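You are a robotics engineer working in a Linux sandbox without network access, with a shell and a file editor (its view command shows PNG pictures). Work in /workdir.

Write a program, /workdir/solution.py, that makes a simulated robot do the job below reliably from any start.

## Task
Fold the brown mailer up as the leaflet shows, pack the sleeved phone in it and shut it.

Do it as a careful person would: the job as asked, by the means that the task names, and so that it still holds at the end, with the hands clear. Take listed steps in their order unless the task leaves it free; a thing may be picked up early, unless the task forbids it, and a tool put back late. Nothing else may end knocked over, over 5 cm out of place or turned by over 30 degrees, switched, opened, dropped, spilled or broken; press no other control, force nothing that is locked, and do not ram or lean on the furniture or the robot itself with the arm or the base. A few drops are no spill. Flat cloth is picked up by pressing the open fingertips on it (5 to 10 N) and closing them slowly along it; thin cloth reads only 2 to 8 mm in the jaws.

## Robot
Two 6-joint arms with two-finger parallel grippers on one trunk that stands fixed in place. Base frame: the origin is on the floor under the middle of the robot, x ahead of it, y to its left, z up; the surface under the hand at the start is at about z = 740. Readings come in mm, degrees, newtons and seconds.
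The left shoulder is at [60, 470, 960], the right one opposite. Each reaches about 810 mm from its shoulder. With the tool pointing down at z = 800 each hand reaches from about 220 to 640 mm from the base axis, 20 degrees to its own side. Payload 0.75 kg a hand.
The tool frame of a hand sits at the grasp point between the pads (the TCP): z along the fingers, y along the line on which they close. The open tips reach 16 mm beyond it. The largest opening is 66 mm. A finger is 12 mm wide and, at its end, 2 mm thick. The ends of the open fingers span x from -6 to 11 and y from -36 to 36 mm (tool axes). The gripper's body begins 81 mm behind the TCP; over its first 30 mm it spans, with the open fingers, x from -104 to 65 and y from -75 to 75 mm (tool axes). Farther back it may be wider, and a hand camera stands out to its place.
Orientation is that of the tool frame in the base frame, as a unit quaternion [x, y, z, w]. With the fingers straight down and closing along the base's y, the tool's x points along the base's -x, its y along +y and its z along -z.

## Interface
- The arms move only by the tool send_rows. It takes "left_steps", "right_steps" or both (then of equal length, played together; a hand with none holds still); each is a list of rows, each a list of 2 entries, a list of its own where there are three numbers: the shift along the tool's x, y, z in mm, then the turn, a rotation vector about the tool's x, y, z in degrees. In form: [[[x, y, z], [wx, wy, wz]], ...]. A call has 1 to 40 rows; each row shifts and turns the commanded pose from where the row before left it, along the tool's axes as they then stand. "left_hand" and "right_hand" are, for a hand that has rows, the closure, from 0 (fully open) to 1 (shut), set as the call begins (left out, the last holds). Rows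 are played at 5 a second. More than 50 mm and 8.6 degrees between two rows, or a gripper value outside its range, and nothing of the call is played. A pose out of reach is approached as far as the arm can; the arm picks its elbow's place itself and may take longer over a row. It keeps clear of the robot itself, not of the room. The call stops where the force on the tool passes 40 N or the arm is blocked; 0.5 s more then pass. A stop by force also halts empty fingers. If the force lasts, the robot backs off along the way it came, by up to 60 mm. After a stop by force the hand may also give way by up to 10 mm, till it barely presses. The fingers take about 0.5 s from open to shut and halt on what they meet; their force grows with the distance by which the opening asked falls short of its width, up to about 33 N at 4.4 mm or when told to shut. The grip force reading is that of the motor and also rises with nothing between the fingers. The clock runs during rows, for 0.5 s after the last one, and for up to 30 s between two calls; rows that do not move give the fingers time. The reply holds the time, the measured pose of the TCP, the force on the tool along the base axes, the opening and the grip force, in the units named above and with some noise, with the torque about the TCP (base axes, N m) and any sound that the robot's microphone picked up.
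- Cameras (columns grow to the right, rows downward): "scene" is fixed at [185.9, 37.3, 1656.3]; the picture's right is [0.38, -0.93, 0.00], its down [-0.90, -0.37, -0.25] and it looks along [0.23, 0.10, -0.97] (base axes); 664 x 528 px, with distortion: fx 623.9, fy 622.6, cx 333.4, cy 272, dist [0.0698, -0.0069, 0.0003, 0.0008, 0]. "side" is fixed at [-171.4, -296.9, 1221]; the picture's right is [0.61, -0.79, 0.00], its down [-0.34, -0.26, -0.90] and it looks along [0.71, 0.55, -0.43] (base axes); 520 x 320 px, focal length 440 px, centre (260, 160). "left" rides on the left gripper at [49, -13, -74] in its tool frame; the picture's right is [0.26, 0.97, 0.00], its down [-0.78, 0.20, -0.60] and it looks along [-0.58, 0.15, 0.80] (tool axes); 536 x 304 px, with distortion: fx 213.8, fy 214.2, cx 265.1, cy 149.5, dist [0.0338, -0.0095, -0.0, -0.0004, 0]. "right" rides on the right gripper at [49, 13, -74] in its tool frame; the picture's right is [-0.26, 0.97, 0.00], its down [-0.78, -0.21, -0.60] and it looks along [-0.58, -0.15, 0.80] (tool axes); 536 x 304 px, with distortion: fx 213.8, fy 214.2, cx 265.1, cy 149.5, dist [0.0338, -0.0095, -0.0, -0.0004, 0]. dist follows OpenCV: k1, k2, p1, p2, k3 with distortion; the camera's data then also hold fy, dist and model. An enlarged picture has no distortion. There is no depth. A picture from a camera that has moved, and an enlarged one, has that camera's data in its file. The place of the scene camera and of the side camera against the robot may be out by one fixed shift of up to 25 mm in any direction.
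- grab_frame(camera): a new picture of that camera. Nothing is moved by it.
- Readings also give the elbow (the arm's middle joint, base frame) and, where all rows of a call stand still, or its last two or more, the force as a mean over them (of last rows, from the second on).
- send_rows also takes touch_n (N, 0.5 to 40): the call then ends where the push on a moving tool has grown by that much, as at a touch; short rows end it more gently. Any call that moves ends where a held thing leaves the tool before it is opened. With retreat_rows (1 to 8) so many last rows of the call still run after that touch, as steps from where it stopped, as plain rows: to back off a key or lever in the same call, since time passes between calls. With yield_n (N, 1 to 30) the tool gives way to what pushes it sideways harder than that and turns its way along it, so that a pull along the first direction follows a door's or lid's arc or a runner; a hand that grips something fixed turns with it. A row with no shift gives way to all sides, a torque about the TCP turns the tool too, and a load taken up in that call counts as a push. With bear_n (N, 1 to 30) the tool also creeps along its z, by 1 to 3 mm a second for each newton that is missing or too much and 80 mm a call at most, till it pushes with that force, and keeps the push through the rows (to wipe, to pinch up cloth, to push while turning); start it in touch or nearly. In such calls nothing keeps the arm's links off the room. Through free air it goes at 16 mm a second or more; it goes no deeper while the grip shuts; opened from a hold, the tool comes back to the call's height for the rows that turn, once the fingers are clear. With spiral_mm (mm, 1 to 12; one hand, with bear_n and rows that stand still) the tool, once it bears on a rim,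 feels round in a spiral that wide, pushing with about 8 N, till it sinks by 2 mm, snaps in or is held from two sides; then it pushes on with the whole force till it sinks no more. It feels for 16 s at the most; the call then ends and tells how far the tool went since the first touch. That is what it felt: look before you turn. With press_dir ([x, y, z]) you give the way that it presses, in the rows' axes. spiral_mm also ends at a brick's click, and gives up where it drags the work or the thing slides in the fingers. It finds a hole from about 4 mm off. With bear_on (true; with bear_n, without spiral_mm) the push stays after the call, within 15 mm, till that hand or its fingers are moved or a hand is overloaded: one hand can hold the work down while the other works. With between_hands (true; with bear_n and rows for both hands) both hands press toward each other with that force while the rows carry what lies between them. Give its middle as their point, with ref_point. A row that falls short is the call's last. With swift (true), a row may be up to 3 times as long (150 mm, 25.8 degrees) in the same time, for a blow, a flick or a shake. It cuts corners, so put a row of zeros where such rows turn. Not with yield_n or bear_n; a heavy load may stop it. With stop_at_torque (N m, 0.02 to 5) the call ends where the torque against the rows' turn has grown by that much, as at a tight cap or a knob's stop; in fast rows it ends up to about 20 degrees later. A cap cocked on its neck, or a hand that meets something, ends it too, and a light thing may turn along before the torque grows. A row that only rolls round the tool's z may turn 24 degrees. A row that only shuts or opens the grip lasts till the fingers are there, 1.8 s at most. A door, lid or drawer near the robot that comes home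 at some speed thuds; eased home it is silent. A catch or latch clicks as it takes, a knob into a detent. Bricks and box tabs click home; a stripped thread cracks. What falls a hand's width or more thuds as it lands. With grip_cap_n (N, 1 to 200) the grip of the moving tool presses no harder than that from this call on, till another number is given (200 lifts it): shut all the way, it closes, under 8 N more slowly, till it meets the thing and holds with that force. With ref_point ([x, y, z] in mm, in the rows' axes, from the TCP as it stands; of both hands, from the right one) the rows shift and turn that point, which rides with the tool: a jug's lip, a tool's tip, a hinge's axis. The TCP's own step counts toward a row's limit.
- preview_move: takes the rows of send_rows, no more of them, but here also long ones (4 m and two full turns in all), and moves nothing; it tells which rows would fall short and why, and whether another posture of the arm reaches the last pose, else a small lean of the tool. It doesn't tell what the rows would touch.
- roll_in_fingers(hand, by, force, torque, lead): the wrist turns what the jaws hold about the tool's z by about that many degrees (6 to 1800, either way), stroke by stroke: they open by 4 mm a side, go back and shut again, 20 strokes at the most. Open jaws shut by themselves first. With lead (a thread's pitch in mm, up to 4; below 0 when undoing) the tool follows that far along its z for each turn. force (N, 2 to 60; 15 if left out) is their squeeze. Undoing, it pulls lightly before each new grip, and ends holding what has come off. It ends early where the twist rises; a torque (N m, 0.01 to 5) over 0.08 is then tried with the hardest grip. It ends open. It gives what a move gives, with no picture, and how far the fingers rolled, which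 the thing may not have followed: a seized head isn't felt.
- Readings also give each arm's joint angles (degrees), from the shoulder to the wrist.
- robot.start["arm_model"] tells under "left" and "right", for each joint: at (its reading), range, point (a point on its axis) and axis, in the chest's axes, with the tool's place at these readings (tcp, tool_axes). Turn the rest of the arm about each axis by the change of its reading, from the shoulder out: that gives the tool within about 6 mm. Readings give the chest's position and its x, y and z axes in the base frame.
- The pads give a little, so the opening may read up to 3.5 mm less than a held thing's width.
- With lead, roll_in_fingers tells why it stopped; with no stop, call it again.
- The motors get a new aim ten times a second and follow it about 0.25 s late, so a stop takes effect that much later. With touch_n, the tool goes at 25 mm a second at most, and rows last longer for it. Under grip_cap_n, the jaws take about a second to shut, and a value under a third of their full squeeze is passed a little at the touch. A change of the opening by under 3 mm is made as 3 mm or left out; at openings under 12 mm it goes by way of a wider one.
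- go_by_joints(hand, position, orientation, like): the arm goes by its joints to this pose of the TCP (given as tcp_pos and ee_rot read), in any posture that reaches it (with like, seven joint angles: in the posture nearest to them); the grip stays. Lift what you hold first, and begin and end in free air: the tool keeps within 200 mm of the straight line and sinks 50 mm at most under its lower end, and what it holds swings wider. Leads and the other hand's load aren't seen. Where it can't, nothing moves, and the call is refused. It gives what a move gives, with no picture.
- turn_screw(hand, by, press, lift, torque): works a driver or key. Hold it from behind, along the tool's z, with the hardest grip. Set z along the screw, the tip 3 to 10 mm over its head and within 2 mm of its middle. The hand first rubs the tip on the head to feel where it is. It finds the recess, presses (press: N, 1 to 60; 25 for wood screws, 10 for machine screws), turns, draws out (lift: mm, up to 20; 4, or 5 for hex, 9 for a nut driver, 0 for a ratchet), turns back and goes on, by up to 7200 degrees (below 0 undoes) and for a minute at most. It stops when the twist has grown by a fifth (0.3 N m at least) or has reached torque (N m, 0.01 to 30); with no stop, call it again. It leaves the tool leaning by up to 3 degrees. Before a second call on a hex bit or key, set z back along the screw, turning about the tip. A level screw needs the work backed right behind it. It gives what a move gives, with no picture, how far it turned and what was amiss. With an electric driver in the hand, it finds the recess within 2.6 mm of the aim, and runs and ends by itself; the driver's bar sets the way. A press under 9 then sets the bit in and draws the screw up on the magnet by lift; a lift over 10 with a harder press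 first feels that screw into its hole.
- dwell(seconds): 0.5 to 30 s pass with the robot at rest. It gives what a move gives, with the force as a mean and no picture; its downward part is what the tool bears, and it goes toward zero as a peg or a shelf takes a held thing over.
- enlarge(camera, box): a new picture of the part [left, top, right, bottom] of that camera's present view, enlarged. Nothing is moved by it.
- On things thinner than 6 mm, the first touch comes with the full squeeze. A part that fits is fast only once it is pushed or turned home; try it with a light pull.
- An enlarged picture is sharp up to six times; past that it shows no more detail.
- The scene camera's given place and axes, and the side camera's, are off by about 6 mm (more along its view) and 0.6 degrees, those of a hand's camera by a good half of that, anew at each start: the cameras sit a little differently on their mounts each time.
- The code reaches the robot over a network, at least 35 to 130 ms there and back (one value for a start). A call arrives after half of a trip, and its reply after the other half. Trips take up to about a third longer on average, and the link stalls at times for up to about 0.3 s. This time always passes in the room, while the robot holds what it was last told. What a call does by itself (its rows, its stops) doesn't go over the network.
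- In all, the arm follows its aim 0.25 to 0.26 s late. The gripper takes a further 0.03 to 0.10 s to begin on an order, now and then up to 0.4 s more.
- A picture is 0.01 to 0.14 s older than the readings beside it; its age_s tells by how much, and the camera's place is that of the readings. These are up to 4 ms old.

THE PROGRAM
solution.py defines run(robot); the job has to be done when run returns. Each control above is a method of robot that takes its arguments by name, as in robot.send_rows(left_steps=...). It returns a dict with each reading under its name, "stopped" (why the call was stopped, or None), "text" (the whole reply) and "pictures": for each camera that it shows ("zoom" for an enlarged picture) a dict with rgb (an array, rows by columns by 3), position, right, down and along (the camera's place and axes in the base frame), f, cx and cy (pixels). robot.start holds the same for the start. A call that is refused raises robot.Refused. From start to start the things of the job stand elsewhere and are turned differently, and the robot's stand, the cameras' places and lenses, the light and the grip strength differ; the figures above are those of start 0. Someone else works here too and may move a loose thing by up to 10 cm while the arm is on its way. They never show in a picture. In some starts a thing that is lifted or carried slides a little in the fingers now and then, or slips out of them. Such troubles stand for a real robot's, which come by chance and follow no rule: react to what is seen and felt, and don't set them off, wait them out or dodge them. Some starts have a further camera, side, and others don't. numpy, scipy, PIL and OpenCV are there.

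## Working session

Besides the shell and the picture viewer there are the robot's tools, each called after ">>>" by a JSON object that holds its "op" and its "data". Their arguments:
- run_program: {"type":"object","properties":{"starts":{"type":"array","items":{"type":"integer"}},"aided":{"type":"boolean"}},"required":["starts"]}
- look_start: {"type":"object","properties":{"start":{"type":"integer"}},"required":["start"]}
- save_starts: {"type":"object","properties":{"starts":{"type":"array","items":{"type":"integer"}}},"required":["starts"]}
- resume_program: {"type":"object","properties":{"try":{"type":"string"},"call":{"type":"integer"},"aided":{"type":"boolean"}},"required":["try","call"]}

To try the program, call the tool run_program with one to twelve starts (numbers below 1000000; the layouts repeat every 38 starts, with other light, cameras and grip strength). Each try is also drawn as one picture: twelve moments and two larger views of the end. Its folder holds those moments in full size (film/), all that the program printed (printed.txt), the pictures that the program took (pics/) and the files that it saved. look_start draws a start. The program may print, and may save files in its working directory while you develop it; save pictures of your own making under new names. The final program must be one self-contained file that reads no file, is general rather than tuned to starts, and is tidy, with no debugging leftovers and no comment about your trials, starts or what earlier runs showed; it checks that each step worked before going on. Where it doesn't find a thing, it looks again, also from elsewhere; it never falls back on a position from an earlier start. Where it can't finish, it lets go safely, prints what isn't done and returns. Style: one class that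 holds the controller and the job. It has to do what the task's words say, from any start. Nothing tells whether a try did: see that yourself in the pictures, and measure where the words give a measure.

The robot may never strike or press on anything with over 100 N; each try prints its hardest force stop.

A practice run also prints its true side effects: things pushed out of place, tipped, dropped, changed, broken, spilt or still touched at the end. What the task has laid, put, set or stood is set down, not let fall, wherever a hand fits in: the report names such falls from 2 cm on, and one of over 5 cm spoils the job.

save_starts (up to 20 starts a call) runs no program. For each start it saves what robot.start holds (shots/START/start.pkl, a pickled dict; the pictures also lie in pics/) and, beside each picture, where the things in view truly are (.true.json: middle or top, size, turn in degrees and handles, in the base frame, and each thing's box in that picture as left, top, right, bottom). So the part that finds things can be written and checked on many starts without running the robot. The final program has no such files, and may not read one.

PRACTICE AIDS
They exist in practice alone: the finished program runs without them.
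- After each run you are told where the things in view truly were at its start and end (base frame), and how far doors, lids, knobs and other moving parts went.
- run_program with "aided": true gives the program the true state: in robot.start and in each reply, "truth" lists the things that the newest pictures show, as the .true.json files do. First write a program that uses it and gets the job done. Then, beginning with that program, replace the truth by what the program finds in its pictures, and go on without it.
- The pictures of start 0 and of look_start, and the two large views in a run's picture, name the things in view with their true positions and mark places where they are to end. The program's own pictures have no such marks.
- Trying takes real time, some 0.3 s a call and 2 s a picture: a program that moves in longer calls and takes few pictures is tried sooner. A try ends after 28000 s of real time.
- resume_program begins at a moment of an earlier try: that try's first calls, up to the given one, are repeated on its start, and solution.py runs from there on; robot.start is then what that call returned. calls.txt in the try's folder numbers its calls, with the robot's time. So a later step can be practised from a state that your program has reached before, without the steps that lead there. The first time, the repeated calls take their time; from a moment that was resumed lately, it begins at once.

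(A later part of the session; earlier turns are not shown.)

```bash
cd /workdir; wc -l src/*.py; cat src/a_base.py
```

```text
  261 src/a_base.py
  291 src/b_vision.py
  197 src/c_motion.py
  170 src/d_look.py
  375 src/e_ops.py
  150 src/f_lid.py
  241 src/g_job.py
    4 src/z_tail.py
 1689 total
"""Fold the brown mailer, pack the sleeved phone in it and shut it.

Lengths are in mm, angles in degrees and forces in N. The mailer's frame has its
origin under the middle of the base panel, x along its length and y toward the lid.
"""
import itertools
import math
import re
from types import SimpleNamespace

import cv2
import numpy as np
from scipy.optimize import least_squares
from scipy.spatial.transform import Rotation

inv = np.linalg.inv
norm = np.linalg.norm


# ---------------------------------------------------------------- geometry

def sin(a):
    return np.sin(np.radians(a))


def cos(a):
    return np.cos(np.radians(a))


def wrap(a):
    return (a + 180) % 360 - 180


def rot(x=0., y=0., z=0.):
    """Rotation matrix of a rotation vector."""
    angle = math.sqrt(x * x + y * y + z * z)
    if angle < 1e-9:
        return np.eye(3)
    k = np.array([[0, -z, y], [z, 0, -x], [-y, x, 0]]) / angle
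    return np.eye(3) + sin(angle) * k + (1 - cos(angle)) * k @ k


def rotvec(matrix):
    return np.degrees(Rotation.from_matrix(matrix).as_rotvec())


def pose(position=(0, 0, 0), turn=np.eye(3)):
    result = np.eye(4)
    result[:3, :3], result[:3, 3] = turn, position
    return result


def apply(frame, points):
    return np.asarray(points, float) @ frame[:3, :3].T + frame[:3, 3]


def on_table(x, y, yaw):
    return pose((x, y, TABLE), rot(z=yaw))


def yaw_of(frame):
    return math.degrees(math.atan2(frame[1, 0], frame[0, 0]))


def near(frame, other, mm, degrees):
    return norm(frame[:2, 3] - other[:2, 3]) <= mm and abs(wrap(yaw_of(frame) - yaw_of(other))) <= degrees


def steps(first, last, size):
    """Evenly spaced values after `first` up to `last`, at most `size` apart."""
    return np.linspace(first, last, max(1, math.ceil(abs(last - first) / size)) + 1)[1:]


def between(start, end, mm=8, degrees=3):
    """Poses on the table that lead evenly from one to another, both included."""
    shift, turn = end[:2, 3] - start[:2, 3], wrap(yaw_of(end) - yaw_of(start))
    count = math.ceil(max(1, norm(shift) / mm, abs(turn) / degrees))
    return [on_table(*(start[:2, 3] + shift * t), yaw_of(start) + turn * t) for t in np.linspace(0, 1, count + 1)]


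# ---------------------------------------------------------------- the arms

TABLE = 740.
HANDS = ('left', 'right')
SIDE = {'left': 1, 'right': -1}
OTHER = {'left': 'right', 'right': 'left'}
OPEN = 66.
TIP = np.array([3.5, 0, 16])
JOINT_RANGE = np.array([[-175, 175], [-104, 71], [2, 178], [-175, 175], [11, 126], [-175, 175]])
JOINT_STIFFNESS = np.radians([150, 265, 240, 70, 82, 50])   # N m per degree
# Outer corners of the gripper's rail and cameras, in the tool frame.
GRIPPER = np.array([(x, side * y, z) for x, y, z in ((-35, 75, -81), (25, 75, -81), (-104, 23, -89), (65, 25, -74),
                                                      (22, 45, -64), (30, 30, -200)) for side in (-1, 1)])
SLAB = (182, 845)                                           # front and top of the room that the robot's stand takes
SURVEY = ((40, 80, 0), (50, 80, -70), (10, 65, 0), (60, 55, -50), (105, 55, -30), (90, 55, 40), (60, 60, 100))
CAMERA_MOUNT = {'left': pose((48.7, -12.85, -73.7), rot(-31.14, -23.96, 72.43)),
                'right': pose((48.7, 12.85, -73.7), rot(-25.67, -33.37, 100.79))}


class Trouble(Exception):
    """A move was stopped or cannot be made."""


def links(hand, q):
    """Frames of the six joints and of the tool."""
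    s = SIDE[hand]
    frames = [pose((60, 470 * s, 960), rot(z=-s * q[0]))]
    for shift, turn in (((0, 0, 0), rot(y=q[1])), ((59.55, 0, 300), rot(y=q[2] - 90)),
                        ((200, 0, 0), rot(x=-s * q[3])), ((100, 0, 0), rot(y=q[4])),
                        ((100, 0, 0), rot(x=-s * q[5])), ((99.7, 0, 0), rot(y=90))):
        frames.append(frames[-1] @ pose(shift, turn))
    return frames


def tool_pose(hand, q):
    return links(hand, q)[-1]


def joints_for(hand, target):
    """Joint angles for a tool pose, with the wrist bent downward."""
    s = SIDE[hand]
    upper, slant = math.hypot(59.55, 300), math.degrees(math.atan2(59.55, 300))
    wrist = target[:3, 3] - 199.7 * target[:3, 2] - (60, 470 * s, 960)
    out, far = math.hypot(*wrist[:2]), norm(wrist)
    spread = (upper ** 2 + far ** 2 - 300 ** 2) / (2 * upper * far)
    if spread > 1:
        raise Trouble(f'the {hand} hand cannot reach so far')
    up = math.atan2(wrist[2], out) + math.acos(spread)
    q1 = -s * math.degrees(math.atan2(wrist[1], wrist[0]))
    q2 = 90 - math.degrees(up) - slant
    q3 = 90 - q2 - math.degrees(math.atan2(wrist[2] - upper * math.sin(up), out - upper * math.cos(up)))
    r = (rot(z=-s * q1) @ rot(y=q2 + q3 - 90)).T @ target[:3, :3] @ rot(y=-90)
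    return np.array([q1, q2, q3, -s * math.degrees(math.atan2(r[1, 0], -r[2, 0])),
                     math.degrees(math.acos(np.clip(r[0, 0], -1, 1))),
                     -s * math.degrees(math.atan2(r[0, 1], r[0, 2]))])


def leeway(q):
    """Distance of the nearest joint from the end of its range."""
    return min((q - JOINT_RANGE[:, 0]).min(), (JOINT_RANGE[:, 1] - q).min())


def overdrive(hand, q, heading, force, point):
    """How far to command each joint beyond q to beat sag and friction and to push with a force."""
    frames, s = links(hand, q), SIDE[hand]
    elbow, wrist = (math.hypot(*(frames[i][:2, 3] - frames[0][:2, 3])) / 1000 for i in (2, 4))
    sag = np.array([0, .21 + .25 * elbow + 2.3 * wrist, .21 + .37 * (wrist - elbow), 0, .02, 0])
    friction = np.array([.15, .61 + 1.84 * elbow + .2 * wrist, .41, .14, .17, .17])
    contact = apply(frames[-1], point)
    torque = [sign * np.cross(frame[:3, axis], contact - frame[:3, 3]) @ force / 1000
              for frame, axis, sign in zip(frames, (2, 1, 1, 0, 1, 0), (-s, 1, 1, -s, 1, -s))]
    return heading * friction - sag + torque / JOINT_STIFFNESS


def aim(azimuth, dip, roll=0.):
    """Tool axes with the fingers along an azimuth, dipped below level; at roll 0 the jaws are level."""
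    return rot(z=azimuth) @ rot(y=dip - 90) @ np.diag([-1., 1, -1]) @ rot(z=roll)


def upright(hand, position, heading, lean):
    """Tool axes with the fingers down, leant so that they point away from the shoulder."""
    away = np.asarray(position[:2]) - (60, 470 * SIDE[hand])
    away = away * lean / norm(away)
    return rot(away[1], -away[0]) @ aim(heading, 90)


def leaning(x, y, heading):
    """Tool axes with the fingers down and the wrist leant toward x and y by so many degrees."""
    return rot(-y, x) @ aim(heading, 90)


def facing(position, target, roll):
    """Tool pose that has a target in the free half of its camera's picture."""
    x, y, z = np.asarray(target) - position
    return place(position, aim(math.degrees(math.atan2(y, x)), math.degrees(math.atan2(-z, math.hypot(x, y))), roll) @ rot(y=18))


def place(position, axes, point=TIP):
    """Tool pose that brings a point of the tool to a position."""
    return pose(np.asarray(position, float) - axes @ point, axes)


def fingertip(finger, opening, back=0.):
    """Point on the pad of a finger (+1 or -1 along the tool's y), `back` mm from its end."""
    return np.array([3.5, finger * opening / 2, 16 - back])


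def touching(frame, spot, axes, finger=0, opening=0):
    """Tool pose that has one finger, or else the shut fingers, touch a panel's outer face at a spot."""
    halves = (0, finger) if finger else (-1, 1)
    corners = np.array([(x, half * thick, z) for xs, thick, z in (((-6, 6), 2, 0), ((-13.5, 9), 11, -22))
                        for x in xs for half in halves])
    depth = (corners @ axes.T @ frame[:3, 2]).max()
    return place(apply(frame, spot) - depth * frame[:3, 2], axes, fingertip(finger, opening))


def line(start, end, mm, degrees):
    """Tool poses that take the fingertips straight from one pose to another."""
    turn = rotvec(end[:3, :3] @ start[:3, :3].T)
    first, last = apply(start, TIP), apply(end, TIP)
    count = max(1, math.ceil(norm(last - first) / mm), math.ceil(norm(turn) / degrees))
    return [place(first + (last - first) * t, rot(*turn * t) @ start[:3, :3]) for t in steps(0, count, 1) / count]


# ---------------------------------------------------------------- the mailer

CARD = 2.8
MID = CARD / 2
BLANK_MIDDLE = np.array([0, 43, 0])


def mirrored(half):
    return half + [(-x, y) for x, y in half[::-1] if x]


def die_cut():
    """For each panel: its parent, a point on its crease, the crease's axis and its flat outline."""
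    ear = [(90, 56.4), (135.5, 56.6), (139.2, 60.6), (139.2, 81), (114.3, 95.2), (90, 96.8)]
    inner = [(145.1, 51.2), (187.3, 48.3), (187.3, 38.5), (190.1, 36.7), (190.1, 19.5), (187.3, 17.7)]
    wing = [(82, 101.3), (87.7, 102.4), (93.7, 106), (99.6, 112.3), (105.6, 121), (111.5, 132.3),
            (117.5, 145.8), (117.5, 184.5), (82, 196.8)]
    across = lambda half: half + [(x, -y) for x, y in half[::-1]]
    panels = {
        'base': (None, None, None, mirrored([(93.2, -54), (93.2, 54)])),
        'front': ('base', (0, -54), (-1, 0),
                  mirrored([(0, -88.3), (5.4, -89.7), (9.4, -93.6), (10.8, -99), (90, -99), (90, -54)])),
        'back': ('base', (0, 54), (1, 0), mirrored([(90, 54), (90, 99)])),
        'lid': ('back', (0, 99), (1, 0), mirrored([(82, 99), (82, 203.5)])),
        'tuck': ('lid', (0, 203.5), (1, 0),
                 mirrored([(77.2, 203.5), (77.2, 220.5), (75.5, 229), (70.8, 236), (63.6, 240.8), (55.2, 242.5)]))}
    for hand in HANDS:
        s = -SIDE[hand]
        for name, parent, crease, outline in (
                ('outer', 'base', 93.2, across([(93.2, 54), (98.5, 55.3), (138.2, 55.3)])),
                ('top', f'{hand} outer', 138.2, across([(138.2, 51.2), (145.1, 51.2)])),
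                ('inner', f'{hand} top', 145.1, across(inner)),
                ('front ear', 'front', 90, [(x, -y) for x, y in ear]),
                ('back ear', 'back', 90, ear),
                ('wing', 'lid', 82, wing)):
            panels[f'{hand} {name}'] = (parent, (s * crease, 0), (0, -s), [(s * x, y) for x, y in outline])
    return panels


PANELS = die_cut()


def panel_frames(box, angles):
    """Frames that carry each panel from the flat blank to its place."""
    frames = {'base': box}
    for name, (parent, crease, axis, _) in PANELS.items():
        if parent:
            turn = rot(axis[0] * angles.get(name, 0), axis[1] * angles.get(name, 0))
            pivot = np.array([*crease, MID])
            frames[name] = frames[parent] @ pose(pivot - turn @ pivot, turn)
    return frames


def span(lengths, angles):
    """End of a chain of panels, as inward distance from its first crease and height."""
    slopes = np.cumsum(angles)
    return np.array([-np.dot(lengths, cos(slopes)), MID + np.dot(lengths, sin(slopes))])
```

```bash
cd /workdir; cat src/c_motion.py
```

```text
class MailerJob:
    """The controller of both arms and the job that they do."""

    def __init__(self, robot):
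        self.robot = robot
        self.reply = robot.start
        self.zero = {h: np.zeros(6) for h in HANDS}       # true joint angles minus their readings
        self.mount = dict(CAMERA_MOUNT)
        self.command, self.goal, self.heading, self.force = {}, {}, {}, {}
        self.contact = {h: TIP for h in HANDS}            # the point of each tool that pushes
        self.opening = {h: OPEN for h in HANDS}
        self.gate = {h: None for h in HANDS}              # where a hand at work came in
        for hand in HANDS:
            self.adopt(hand)
        self.scene_frame, self.overview, self.surveys = None, None, []
        self.edge, self.far = 270, 520                    # where the table begins and the leaflet stands
        self.box = self.tray = self.tray_place = self.phone = None
        self.angle = dict.fromkeys(PANELS, 0.)
        self.fixed = {'base'}                             # panels that can turn no more
        self.clicks, self.tray_moved = 0, False

    # ------------------------------------------------------------ moving the arms

    def read_pose(self, hand):
        return pose(self.reply[hand + '_tcp_pos'], Rotation.from_quat(self.reply[hand + '_ee_rot']).as_matrix())

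    def joints(self, hand):
        return joints_for(hand, self.read_pose(hand)) + self.zero[hand]

    def where(self, hand):
        """The true pose of a tool."""
        return tool_pose(hand, self.joints(hand))

    def wanted(self, hand):
        return tool_pose(hand, self.goal[hand])

    def adopt(self, hand):
        """Take the measured pose as the commanded one."""
        self.command[hand], self.goal[hand] = self.read_pose(hand), self.joints(hand)
        self.heading[hand], self.force[hand] = np.zeros(6), np.zeros(3)

    def solve(self, hand, target):
        q = joints_for(hand, target)
        if leeway(q) < 0:
            raise Trouble(f'a joint of the {hand} arm would pass its range')
        return q

    def room(self, hand, poses):
        """How far some tool poses keep from the ends of the joints' ranges, the stand and the leaflet."""
        least = np.inf
        for target in poses:
            x, _, z = apply(target, GRIPPER).T
            clear = min(np.maximum(x - SLAB[0], z - SLAB[1]).min(), (self.far + .5 * (z - TABLE) - x).min())
            try:
                least = min(least, leeway(joints_for(hand, target)), clear / 2)
            except Trouble:
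                return -99
        return least

    def commands(self, hand, path, forces=None):
        """The poses to command for a path of joint angles, pushing with the given forces (base axes)."""
        poses = []
        for q, force in zip(path, forces or [self.force[hand]] * len(path)):
            if abs(q - self.goal[hand]).max() > 60:
                raise Trouble(f'the {hand} wrist would flip')
            self.heading[hand] = np.clip(self.heading[hand] + (q - self.goal[hand]) / .04, -1, 1)
            self.goal[hand], self.force[hand] = q, np.asarray(force, float)
            extra = overdrive(hand, q, self.heading[hand], self.force[hand], self.contact[hand])
            poses.append(tool_pose(hand, q - self.zero[hand] + extra))
        return poses

    def send(self, commands, loaded=False, **options):
        """Play equally long lists of commanded poses for one hand or both. Card that slides
        out of the jaws ends a call; unless the hand is loaded, the move then goes on."""
        todo = [dict(zip(commands, poses)) for poses in zip(*commands.values())]
        while todo:
            rows, origin = {hand: [] for hand in todo[0]}, []
            for index, poses in enumerate(todo):
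                changes = [inv(self.command[hand]) @ poses[hand] for hand in poses]
                parts = max(math.ceil(max(norm(c[:3, 3]) / 49, norm(rotvec(c[:3, :3])) / 8.5, 1)) for c in changes)
                if len(origin) + parts > 40:
                    break
                origin += [index] * parts
                for (hand, target), change in zip(poses.items(), changes):
                    shift, turn = change[:3, 3] / parts, rotvec(change[:3, :3]) / parts
                    rows[hand] += [[(rot(*turn * i).T @ shift).tolist(), turn.tolist()] for i in range(parts)]
                    self.command[hand] = target
            self.reply = self.robot.send_rows(**{hand + '_steps': rows[hand] for hand in rows}, **options)
            self.clicks += str(self.reply.get('heard')).count('click')
            cause = self.reply['stopped'] or next((key for key in self.reply if 'out of reach' in key), None)
            if not cause:
                todo = todo[origin[-1] + 1:]
            elif 'left the tool' in cause and not loaded:
                row = re.search(r'row (\d+)', cause)
                done = origin[min(int(row[1]), len(origin)) - 1] if row else origin[-1]
                todo = [{**self.command, **poses} for poses in todo[done:]]
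                self.command = {hand: self.read_pose(hand) for hand in HANDS}
            else:
                for hand in HANDS:
                    self.adopt(hand)
                raise Trouble(cause)

    def play(self, hand, path, forces=None, grip=None, **options):
        """Go through joint angles, one a row."""
        if grip is not None:
            options[hand + '_hand'] = 1 - grip / OPEN
            self.opening[hand] = grip
        self.send({hand: self.commands(hand, path, forces)}, **options)

    def follow(self, hand, poses, forces=None, **options):
        """Go through tool poses and let the arm settle at the last."""
        path = [self.solve(hand, target) for target in poses]
        self.play(hand, path + path[-1:], forces and list(forces) + list(forces)[-1:], **options)

    def glide(self, hand, target, mm=25, degrees=7, **options):
        self.follow(hand, line(self.wanted(hand), target, mm, degrees), **options)

    def shift(self, hand, vector, mm=25, **options):
        self.glide(hand, pose(vector) @ self.wanted(hand), mm, **options)

    def stay(self, hand, rows=4, force=None, **options):
        """Keep the pose while the force changes or the fingers move."""
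        before = self.force[hand]
        after = before if force is None else np.array(force, float)
        self.play(hand, [self.goal[hand]] * rows, [before + (after - before) * min(1, (i + 1) / 3) for i in range(rows)], **options)

    def swing(self, hand, target, **options):
        """Go to a pose by the joints, through free air."""
        start, end = self.goal[hand], self.solve(hand, target)
        count = max(1, math.ceil((abs(end - start) / (6, 6, 6, 10, 8, 12)).max()))
        path = [start + (end - start) * t for t in steps(0, count, 1) / count] + [end]
        self.play(hand, path, [np.zeros(3)] * len(path), **options)

    def jump(self, hand, target):
        """Go to a pose by the robot's own joint move, which also sets the command anew."""
        q = self.solve(hand, target)
        command = tool_pose(hand, q - self.zero[hand])
        self.reply = self.robot.go_by_joints(
            hand=hand, position=command[:3, 3].tolist(),
            orientation=Rotation.from_matrix(command[:3, :3]).as_quat().tolist(),
            like=np.insert(q - self.zero[hand], 2, 0).tolist())
        self.adopt(hand)
        self.command[hand], self.goal[hand] = command, q

    def wait(self, seconds):
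        self.reply = self.robot.dwell(seconds=seconds)

    def rest_pose(self, hand):
        return facing(np.array([240., 300 * SIDE[hand], 950]), (365, 0, 780), 0)

    def enter(self, hand, target, opening, out=120, up=80):
        """Come to a pose near the work from above and from the hand's own side."""
        self.gate[hand] = gate = pose((0, out * SIDE[hand], up)) @ target
        self.swing(hand, gate, grip=opening)
        self.glide(hand, target)
        if self.gate[OTHER[hand]] is None:
            self.check_still()

    def leave(self, hand, up=0):
        """Lift off the work, go out the way the hand came in, and rest."""
        if up:
            self.stay(hand, 3, force=(0, 0, 0))
            self.shift(hand, (0, 0, up), 12)
        if self.gate[hand] is not None:
            self.glide(hand, self.gate[hand])
            self.gate[hand] = None
        self.contact[hand] = TIP
        self.swing(hand, self.rest_pose(hand), grip=OPEN)
        self.jump(hand, self.rest_pose(hand))

    def withdraw(self):
        """Let go, draw both hands back along their fingers and rest them."""
        for hand in sorted(HANDS, key=lambda hand: -self.where(hand)[2, 3]):
            self.gate[hand] = None
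            if norm(self.where(hand)[:3, 3] - self.rest_pose(hand)[:3, 3]) < 25:
                continue
            try:
                self.goal[hand] = self.joints(hand)
                self.stay(hand, force=(0, 0, 0), grip=min(OPEN, self.reply[hand + '_opening'] + 12), grip_cap_n=200)
                self.shift(hand, -50 * self.wanted(hand)[:3, 2], 10)
                self.shift(hand, (0, 90 * SIDE[hand], 70))
            except (Trouble, self.robot.Refused) as trouble:
                print(f'drawing the {hand} hand back: {trouble}')
            self.jump(hand, self.rest_pose(hand))
            self.contact[hand] = TIP

    def press(self, hand, target, force):
        """Set the fingertips down where a pose has them touch, and bear on that surface."""
        self.glide(hand, pose((0, 0, 6)) @ target, 10)
        self.glide(hand, pose((0, 0, -2)) @ target, 2)
        for _ in range(3):
            self.goal[hand] = self.joints(hand)
            self.stay(hand, force=(0, 0, -force))
            if self.reply[hand + '_ft_force'][2] > force + 2:
                break
```

```bash
cd /workdir; cat src/d_look.py src/g_job.py src/z_tail.py
```

```text
    # ------------------------------------------------------------ looking

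    def take(self, name, reply, key):
        """A view from a picture of a camera, with the camera where it truly is."""
        picture = reply['pictures'][key]
        view = make_view(picture, camera_frame(picture))
        if name in HANDS:
            view.readings = joints_for(name, view.frame @ inv(CAMERA_MOUNT[name]))
            view.frame = tool_pose(name, view.readings + self.zero[name]) @ self.mount[name]
        elif self.scene_frame is not None:
            view.frame = self.scene_frame
        return view

    def view(self, name):
        view = self.take(name, self.robot.grab_frame(camera=name), name)
        if name == 'scene':
            self.overview = view
        return view

    def close_view(self, hand, point, half_width):
        """An enlarged view of the surroundings of a point."""
        picture = self.robot.start['pictures'][hand]
        x, y, depth = apply(inv(self.where(hand) @ self.mount[hand]), point)
        size = np.array(picture['rgb'].shape[1::-1])
        half = np.minimum(picture['f'] * half_width / depth * np.array([1, .8]), size / 2)
        middle = np.clip(np.array([picture['cx'], picture['cy']]) + picture['f'] * np.array([x, y]) / depth, half, size - half)
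        return self.take(hand, self.robot.enlarge(camera=hand, box=np.r_[middle - half, middle + half].astype(int).tolist()), 'zoom')

    def find_blank(self):
        """Find the flat blank anywhere on the table: from above, else with the hands' cameras."""
        for name in ('scene',) + HANDS:
            view = self.view(name)
            box, quality = search([view], mailer_solids({}), ('card',), on_table(380, 60, 0), 360, np.arange(0, 360, 4), 6)
            if quality > .35:
                self.box, *_, share = fit([view], box, self.angle, {'box': (20, 5), 'camera': (.1, .01)}, (8, 4, 2, 2))
                if share > .35:
                    return view
        raise Trouble('the blank was not found')

    def survey(self):
        """Photograph the flat blank from many postures, and learn from that where the arms and cameras truly are."""
        for _ in range(3):
            self.find_blank()
            before, shots = self.box, []
            centre = apply(before, BLANK_MIDDLE)
            for hand in HANDS:
                s = SIDE[hand]
                anchor = np.array([np.clip(centre[0], 330, 390), s * np.clip(s * centre[1], 30, 230), TABLE])
                for azimuth, dip, roll in SURVEY:
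                    spot = anchor - aim(-s * azimuth, dip)[:, 2] * (140 + .4 * norm(anchor - centre))
                    target = facing(spot, centre, s * roll)
                    if self.room(hand, [target]) > 3:
                        self.swing(hand, target)
                        self.stay(hand, 1)
                        shots += self.locate_camera(hand)
                self.leave(hand)
            scene = self.find_blank()
            if norm(self.box[:3, 3] - before[:3, 3]) < 3 and min(sum(shot[0] == h for shot in shots) for h in HANDS) >= 3:
                self.surveys.append((before, shots))
                self.adjust(scene)
                return
        raise Trouble('the cameras could not be matched to the blank')

    def locate_camera(self, hand):
        """The joint readings of a hand and the frame of its camera over the blank, if it sees enough."""
        view = self.view(hand)
        view.frame = sight(view, self.box)
        _, _, (frame,), share = fit([view], self.box, self.angle, {'box': (.01, .01), 'camera': (20, 6)}, (16, 8, 4, 2, 2, 2))
        self.note('shot', hand, share)
        return [(hand, view.readings, inv(self.box) @ frame)] if share > .75 else []

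    def adjust(self, scene):
        """Solve for the zeros of the joints, the mounts of the cameras and the places of the surveyed blanks."""
        def unpack(x):
            zeros = dict(zip(HANDS, (x[:6], x[12:18])))
            mounts = {hand: CAMERA_MOUNT[hand] @ pose(m[:3], rot(*m[3:])) for hand, m in zip(HANDS, (x[6:12], x[18:24]))}
            return zeros, mounts, [box @ pose((a, b, 0), rot(z=c)) for (box, _), (a, b, c) in zip(self.surveys, x[24:].reshape(-1, 3))]

        def misses(x):
            zeros, mounts, boxes = unpack(x)
            rows = [.4 * x / sigma]
            for box, (_, shots) in zip(boxes, self.surveys):
                for hand, q, frame in shots:
                    seen, expected = box @ frame, tool_pose(hand, q + zeros[hand]) @ mounts[hand]
                    rows += [apply(seen - expected, (0, 0, 110)), 2 * rotvec(seen[:3, :3] @ expected[:3, :3].T)]
            return np.concatenate(rows)

        sigma = np.array(([.5, .7, .7, 2, 2, 2] + [2.5] * 3 + [.3] * 3) * 2 + [30, 30, 5] * len(self.surveys))
        result = least_squares(misses, np.zeros(len(sigma)), loss='soft_l1', f_scale=1.5, x_scale=sigma)
        self.note('adjust', result.fun[len(sigma):].std(), result.x)
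        zeros, self.mount, boxes = unpack(result.x)
        for hand in HANDS:
            self.goal[hand] = self.goal[hand] + zeros[hand] - self.zero[hand]
        self.zero = zeros
        scene.frame = camera_frame(self.robot.start['pictures']['scene'])
        seen, *_ = fit([scene], search([scene], mailer_solids({}), ('card',), boxes[-1], 90, np.arange(-4, 5), 3)[0],
                       self.angle, {'box': (20, 5), 'camera': (.1, .01)}, (6, 3, 2))
        scene.frame = boxes[-1] @ inv(seen) @ scene.frame
        self.box, _, (self.scene_frame,), _ = fit([scene], boxes[-1], self.angle, {'box': (.01, .01), 'camera': (15, .6)}, (3, 2, 2))

    def find_limits(self):
        """Learn where the table begins, and how far it is free ahead."""
        view, xs, ys = self.view('scene'), np.arange(420, 760, 4), np.arange(-260, 460, 4)
        self.edge = 160 + 4 * np.argmax((table_map(view, range(160, 320, 4), ys) == KIND['table']).sum(1) > 25)
        kinds = table_map(view, xs, ys)
        paper = cv2.morphologyEx(np.uint8(kinds == KIND['paper']), cv2.MORPH_OPEN, np.ones((3, 3), np.uint8))
        count, labels, stats, _ = cv2.connectedComponentsWithStats(cv2.dilate(paper, np.ones((5, 5), np.uint8)))
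        large = [i for i in range(1, count) if stats[i, cv2.CC_STAT_AREA] > 600]
        self.far = min([xs[(paper & (labels == i)).any(1)].min() for i in large] + [xs[-1]])

    def find_thing(self, name, solids, kinds, height):
        """Find a thing on the table: from above, else with the right hand's camera from
        several places. Given a height, the hand then measures its place from there."""
        for y in (None, -330, -200, -60, 100):
            view = self.view('scene') if y is None else self.view_down((380, y), 240)
            found, quality = search([view], solids, kinds, on_table(380, -150, 0), 360, np.arange(0, 180, 6), 6)
            if quality > .3 and height:
                view = self.view_down(found[:2, 3], height)
                found, quality = search([view], solids, kinds, found, 80, np.arange(-90, 90, 4), 4)
            self.note(name, found[:2, 3], yaw_of(found), quality)
            if quality > .3:
                return search([view], solids, kinds, found, 6, np.arange(-4, 5), 1)[0]
        raise Trouble(f'the {name} was not found')

    def view_down(self, spot, height):
        """A view from the right hand, held over a spot on the table."""
        x, y = spot
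        above = np.array([np.clip(x - 35, 270, 410), min(y, -110), TABLE + height])
        self.swing('right', facing(above, (x, y, TABLE), 0), grip=OPEN)
        self.stay('right', 2)
        view = self.view('right')
        self.leave('right')
        return view

    def find_tray(self):
        self.tray = self.find_thing('tray', [TRAY], ('tray',) + PHONE_KINDS, 230)

    def find_phone(self, height=None):
        self.phone = self.find_thing('phone', [PHONE], PHONE_KINDS, height)

    def look(self, *creases):
        """Find the mailer's place and the angles of its creases anew; the named ones may have turned far."""
        free = [hand for hand in HANDS if self.gate[hand] is None]
        shapes = [self.angle] + [{**self.angle, name: angle} for name in creases[:1] for angle in (45, 88)]
        for camera, reach, turn in [('scene', 0, 0), ('scene', 132, 40), ('scene', 320, 180)] + [(hand, 320, 180) for hand in free]:
            box, first = self.box, self.view(camera)
            if reach:
                box, _ = max((search([first], mailer_solids(shape), ('card',), box, reach, np.arange(-turn, turn + 1, 4), 4)
                              for shape in shapes), key=lambda found: found[1])
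            views = [first] + [self.close_view(hand, apply(box, (0, 40, 50)), 230) for hand in free]
            box, angles = bend_to_match(views, box, self.angle, creases)
            frames = panel_frames(box, angles)
            slack = {name: 10 if name in creases else .5 if frames[name][2, 2] > .998 else 3 for name in PANELS if name not in self.fixed}
            box, angles, _, share = fit(views, box, angles, {**slack, 'box': (8, 4), 'camera': (1, .25)}, (8, 5, 3, 2, 2))
            self.share = share
            if share > (.75 if reach else .85):
                self.box, self.angle = box, angles
                return
        raise Trouble('the mailer was not found')

    def check_still(self):
        """Make sure that nothing has been moved since the last look from above."""
        before, now = self.overview, self.view('scene')
        things = np.isin(before.kinds, [KIND[name] for name in ('card', 'tray') + PHONE_KINDS])
        bare = np.isin(now.kinds, (KIND['table'], KIND['tray'])) & (now.kinds != before.kinds) & (now.rgb[..., 1] > .6 * now.bright)
        count = cv2.erode(np.uint8(things & bare), np.ones((4, 4), np.uint8)).sum()
        self.still = count
        if count > 80:
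            raise Trouble('something was moved meanwhile')

    # ------------------------------------------------------------ the job

    def attempt(self, what, done, step, look, tries=6):
        """Repeat a step, and look at its result, till it has worked."""
        for number in range(tries):
            if done():
                return
            if number:
                print(f'{what}: once more')
            try:
                step()
            except (Trouble, self.robot.Refused) as trouble:
                print(f'{what}: {trouble}')
                self.withdraw()
            look()
        if not done():
            raise Trouble(f'could not {what}')

    def fold(self, what, creases, least, step, dragged=()):
        """Bend some creases till their angles add up to enough; others may be dragged along."""
        self.attempt(what, lambda: sum(self.angle[name] for name in creases) >= least, step,
                     lambda: self.look(*creases, *dragged))

    def station(self, x, y, mm=14, degrees=5):
        """Bring the mailer to a place where its lid points away from the robot."""
        def step():
            hand = 'right' if wrap(yaw_of(self.box) + 90) > 30 or y < self.box[1, 3] - 20 else 'left'
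            if self.angle['lid'] > 25:
                self.drag({hand: (-SIDE[hand] * 91, -20, 48) for hand in HANDS}, self.route(goal), 9, 0)
            else:
                spot = apply(inv(self.box) @ self.frame('front'), (-SIDE[hand] * 30, -78, MID))
                self.carry(hand, spot, 0, self.route(goal))
            self.box = goal

        goal = on_table(min(x, self.far - (192 if self.angle['back'] < 60 else 130)), y, -90)
        self.attempt('move the mailer', lambda: near(self.box, goal, mm, degrees), step, self.look)

    def carry_tray(self, goal, avoid):
        """Slide the tray by a side of its rim that is well away from some points."""
        def merit(grip):
            spot = apply(self.tray, grip[0])
            return min(norm(avoid[:, :2] - spot[:2], axis=1).min(), 40) + grip[1] / 6 - .05 * spot[1]

        grips = [((x * 63, y * 93, 5.5), 90 * abs(x)) for x, y in ((1, 0), (-1, 0), (0, 1), (0, -1))]
        self.carry('right', *max(grips, key=merit), between(self.tray, goal), 30, 24)

    def park_tray(self):
        """Slide the tray aside, out of the way of the flaps."""
        def goal():
            width = apply(self.tray, TRAY)[:, 1].max() - self.tray[1, 3]
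            return on_table(np.clip(self.tray[0, 3], 360, 400), min(self.tray[1, 3], -222 - width), yaw_of(self.tray))

        def step():
            self.find_phone()
            if not self.tray_moved:
                self.tray_place = self.tray
            edge = [(x, y, 0) for x in (-28, 0, 28) for y in np.linspace(-63, 63, 9)]
            self.carry_tray(goal(), np.vstack([apply(self.phone, edge), apply(self.box, RIM_POINT)]))
            self.tray_moved = True

        self.find_tray()
        self.tray_place = self.tray
        self.attempt('slide the tray aside', lambda: near(self.tray, goal(), 14, 14), step, self.find_tray)

    def prepare(self):
        """Learn the room and the arms, clear the middle of the table and lay the blank there, its lid to the left."""
        for hand in sorted(HANDS, key=lambda hand: -SIDE[hand] * self.where(hand)[1, 3]):
            self.jump(hand, self.rest_pose(hand))
        self.survey()
        self.find_limits()
        self.park_tray()
        self.find_blank()
        goal = on_table(np.clip(self.far - 205, 315, 345), 18, 0)
        self.attempt('lay the blank ready', lambda: near(self.box, goal, 12, 4), lambda: self.slide_blank(goal),
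                     self.find_blank, 10)
        self.survey()

    def raise_walls(self):
        """Stand the front and back walls up. The tuck flap is tipped up too, as a handle for the back wall."""
        def front():
            self.hold('left', 0, 0, aim(-90, 45))
            self.raise_flap('right', (-25, -54), 90, aim(90, 48, 90), lambda a: span((45,), (a,)),
                            self.angle['front'], 145, 6.2)
            self.leave('left', 20)

        def back_half():
            self.hold('right', 0, 8, aim(90, 55))
            self.raise_flap('left', (0, 54), -90, aim(-90, 48, -90), self.lid_edge,
                            self.angle['back'], 90, 1.6, overlap=20)
            self.leave('right', 20)

        def back():
            self.station(318, 70, 12, 4)
            self.hold('right', 118, -6, aim(180, 43), 18)
            self.raise_back('left', min(26, next(forces)))
            self.leave('right', 10)

        forces = itertools.count(17, 3)
        self.fold('lift the front wall', ['front'], 8, lambda: self.pry('right', (-45, -54), 90, 90, 45))
        self.fold('lift the tuck flap', ['tuck'], 8, lambda: self.pry('left', (0, 203.5), -90, -90, 39))
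        self.fold('raise the front wall', ['front'], 78, front, ['left front ear', 'right front ear'])
        self.fold('lift the back wall', ['back'], 30, back_half)
        self.fold('raise the back wall', ['back'], 83, back, ['left back ear', 'right back ear'])

    def fold_ears(self):
        def step():
            self.station(368, 15, 16, 6)
            self.hold_side(OTHER[hand])
            push(hand)
            self.leave(OTHER[hand], 10)

        for hand in HANDS[::-1]:
            for end, push in (('back', self.fold_back_ear), ('front', self.fold_front_ear)):
                ear = f'{hand} {end} ear'
                self.angle[ear] = min(self.angle[ear], 0)   # raising a wall only bends its ears outward
                self.fold(f'fold the {ear}', [ear], 72, step)

    def fold_side(self, hand):
        """Stand a side flap up, roll it over the ears and latch its tabs in the base."""
        s, other = -SIDE[hand], OTHER[hand]
        names = [f'{hand} {part}' for part in ('outer', 'top', 'inner')]

        def lift():
            self.station(350, 20 + s * 20)
            self.pry(hand, (s * 145.1, -8), 90 + s * 90, -s * 90, 42.2)

        def stand():
            self.station(350, 20 + s * 20, 20, 6)
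            self.hold(other, -s * 32, -8, leaning(-s * 22, -5, -90), 0)
            self.raise_side(hand)
            self.leave(other, 10)

        def stand_up():
            self.fold(f'lift the {hand} side flap', names, 8, lift)
            self.fold(f'raise the {hand} side wall', names, 85, stand)

        def latch():
            stand_up()
            self.station(350, 20 + s * 20, 20, 6)
            self.hold_side(other)
            if self.angle[names[0]] < 80:
                self.clicks = 0
                self.roll_over(hand)
            else:
                self.enter(hand, self.astride(hand, z=65), 34, out=60, up=30)
                self.glide(hand, self.astride(hand), 8)
            self.pinch_wall(hand)
            self.seat_tabs(hand)
            self.leave(other, 10)

        stand_up()
        self.attempt(f'latch the {hand} side wall', lambda: self.angle[names[0]] >= 80 and self.clicks >= 2, latch,
                     lambda: self.look(*names))
        latched = names + [f'{hand} front ear', f'{hand} back ear']
        self.angle.update(dict.fromkeys(latched, 90))
        self.fixed.update(latched)

    def fold_sides(self):
        for hand in HANDS[::-1]:
            self.fold_side(hand)

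    def pack_phone(self):
        def inside():
            return (abs(apply(inv(self.box), self.phone[:3, 3])[:2]) < (30, 28)).all()

        def step():
            self.station(365, -5)
            self.find_phone(170)
            self.pack('right', self.phone @ pose((0, 0, 16)))

        def look():
            self.look()
            self.find_phone()

        self.find_phone()
        self.attempt('pack the phone', inside, step, look)

    def shut_lid(self):
        """Bend the wings and the tuck flap of the lid, and shut it with all three inside."""
        def wing():
            self.station(365, 0, 25, 8)
            self.clamp_lid(OTHER[hand])
            self.fold_wing(hand)
            self.unclamp(OTHER[hand])

        def bend():
            self.station(370, -8, 14, 6)
            self.bend_tuck('right', next(angles))

        def lower():
            self.station(370, -8, 18, 7)
            self.lower_lid('right')

        def shut():
            self.station(366, -8, 30, 12)
            self.hold_hinge('left')
            self.look('lid')
            self.tuck_in('right')

        angles = itertools.count(94, 4)
        for hand in HANDS:
            self.fold(f'bend the {hand} wing', [f'{hand} wing'], 65, wing)
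        self.look('tuck', 'lid')
        self.fold('bend the tuck flap', ['tuck'], 44, bend, ['lid'])
        self.fold('lower the lid', ['lid'], 28, lower)
        self.fold('shut the lid', ['lid'], 86, shut, ['tuck'])

    def return_tray(self):
        """Slide the mailer out of the tray's place, and the tray back."""
        def make_room():
            goal = on_table(self.box[0, 3], clear + 15, yaw_of(self.box))
            self.drag({'left': (0, 0, 47)}, between(self.box, goal), 10)
            self.box = goal

        def home():
            half_turns = round((yaw_of(self.tray) - yaw_of(self.tray_place)) / 180)
            return self.tray_place @ pose(turn=rot(z=180 * half_turns))

        clear = apply(self.tray_place, TRAY)[:, 1].max() + 140
        self.attempt('slide the mailer aside', lambda: self.box[1, 3] > clear, make_room, self.look)
        self.find_tray()
        self.attempt('slide the tray back', lambda: near(self.tray, home(), 14, 14),
                     lambda: self.carry_tray(home(), self.box[None, :3, 3]), self.find_tray)

    def run(self):
        stages = {'make room for the work': self.prepare,
                  'raise the front and back walls': self.raise_walls,
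                  'fold the ears in': self.fold_ears,
                  'latch the side walls': self.fold_sides,
                  'pack the phone': self.pack_phone,
                  'shut the lid': self.shut_lid,
                  'put the tray back': self.return_tray}
        try:
            for what, stage in list(stages.items()):
                stage()
                del stages[what]
            print('The phone is packed and the mailer is shut.')
        except (Trouble, self.robot.Refused) as trouble:
            self.withdraw()
            print(f'Gave up: {trouble}. Not done: {", ".join(stages)}.')


def run(robot):
    MailerJob(robot).run()
```

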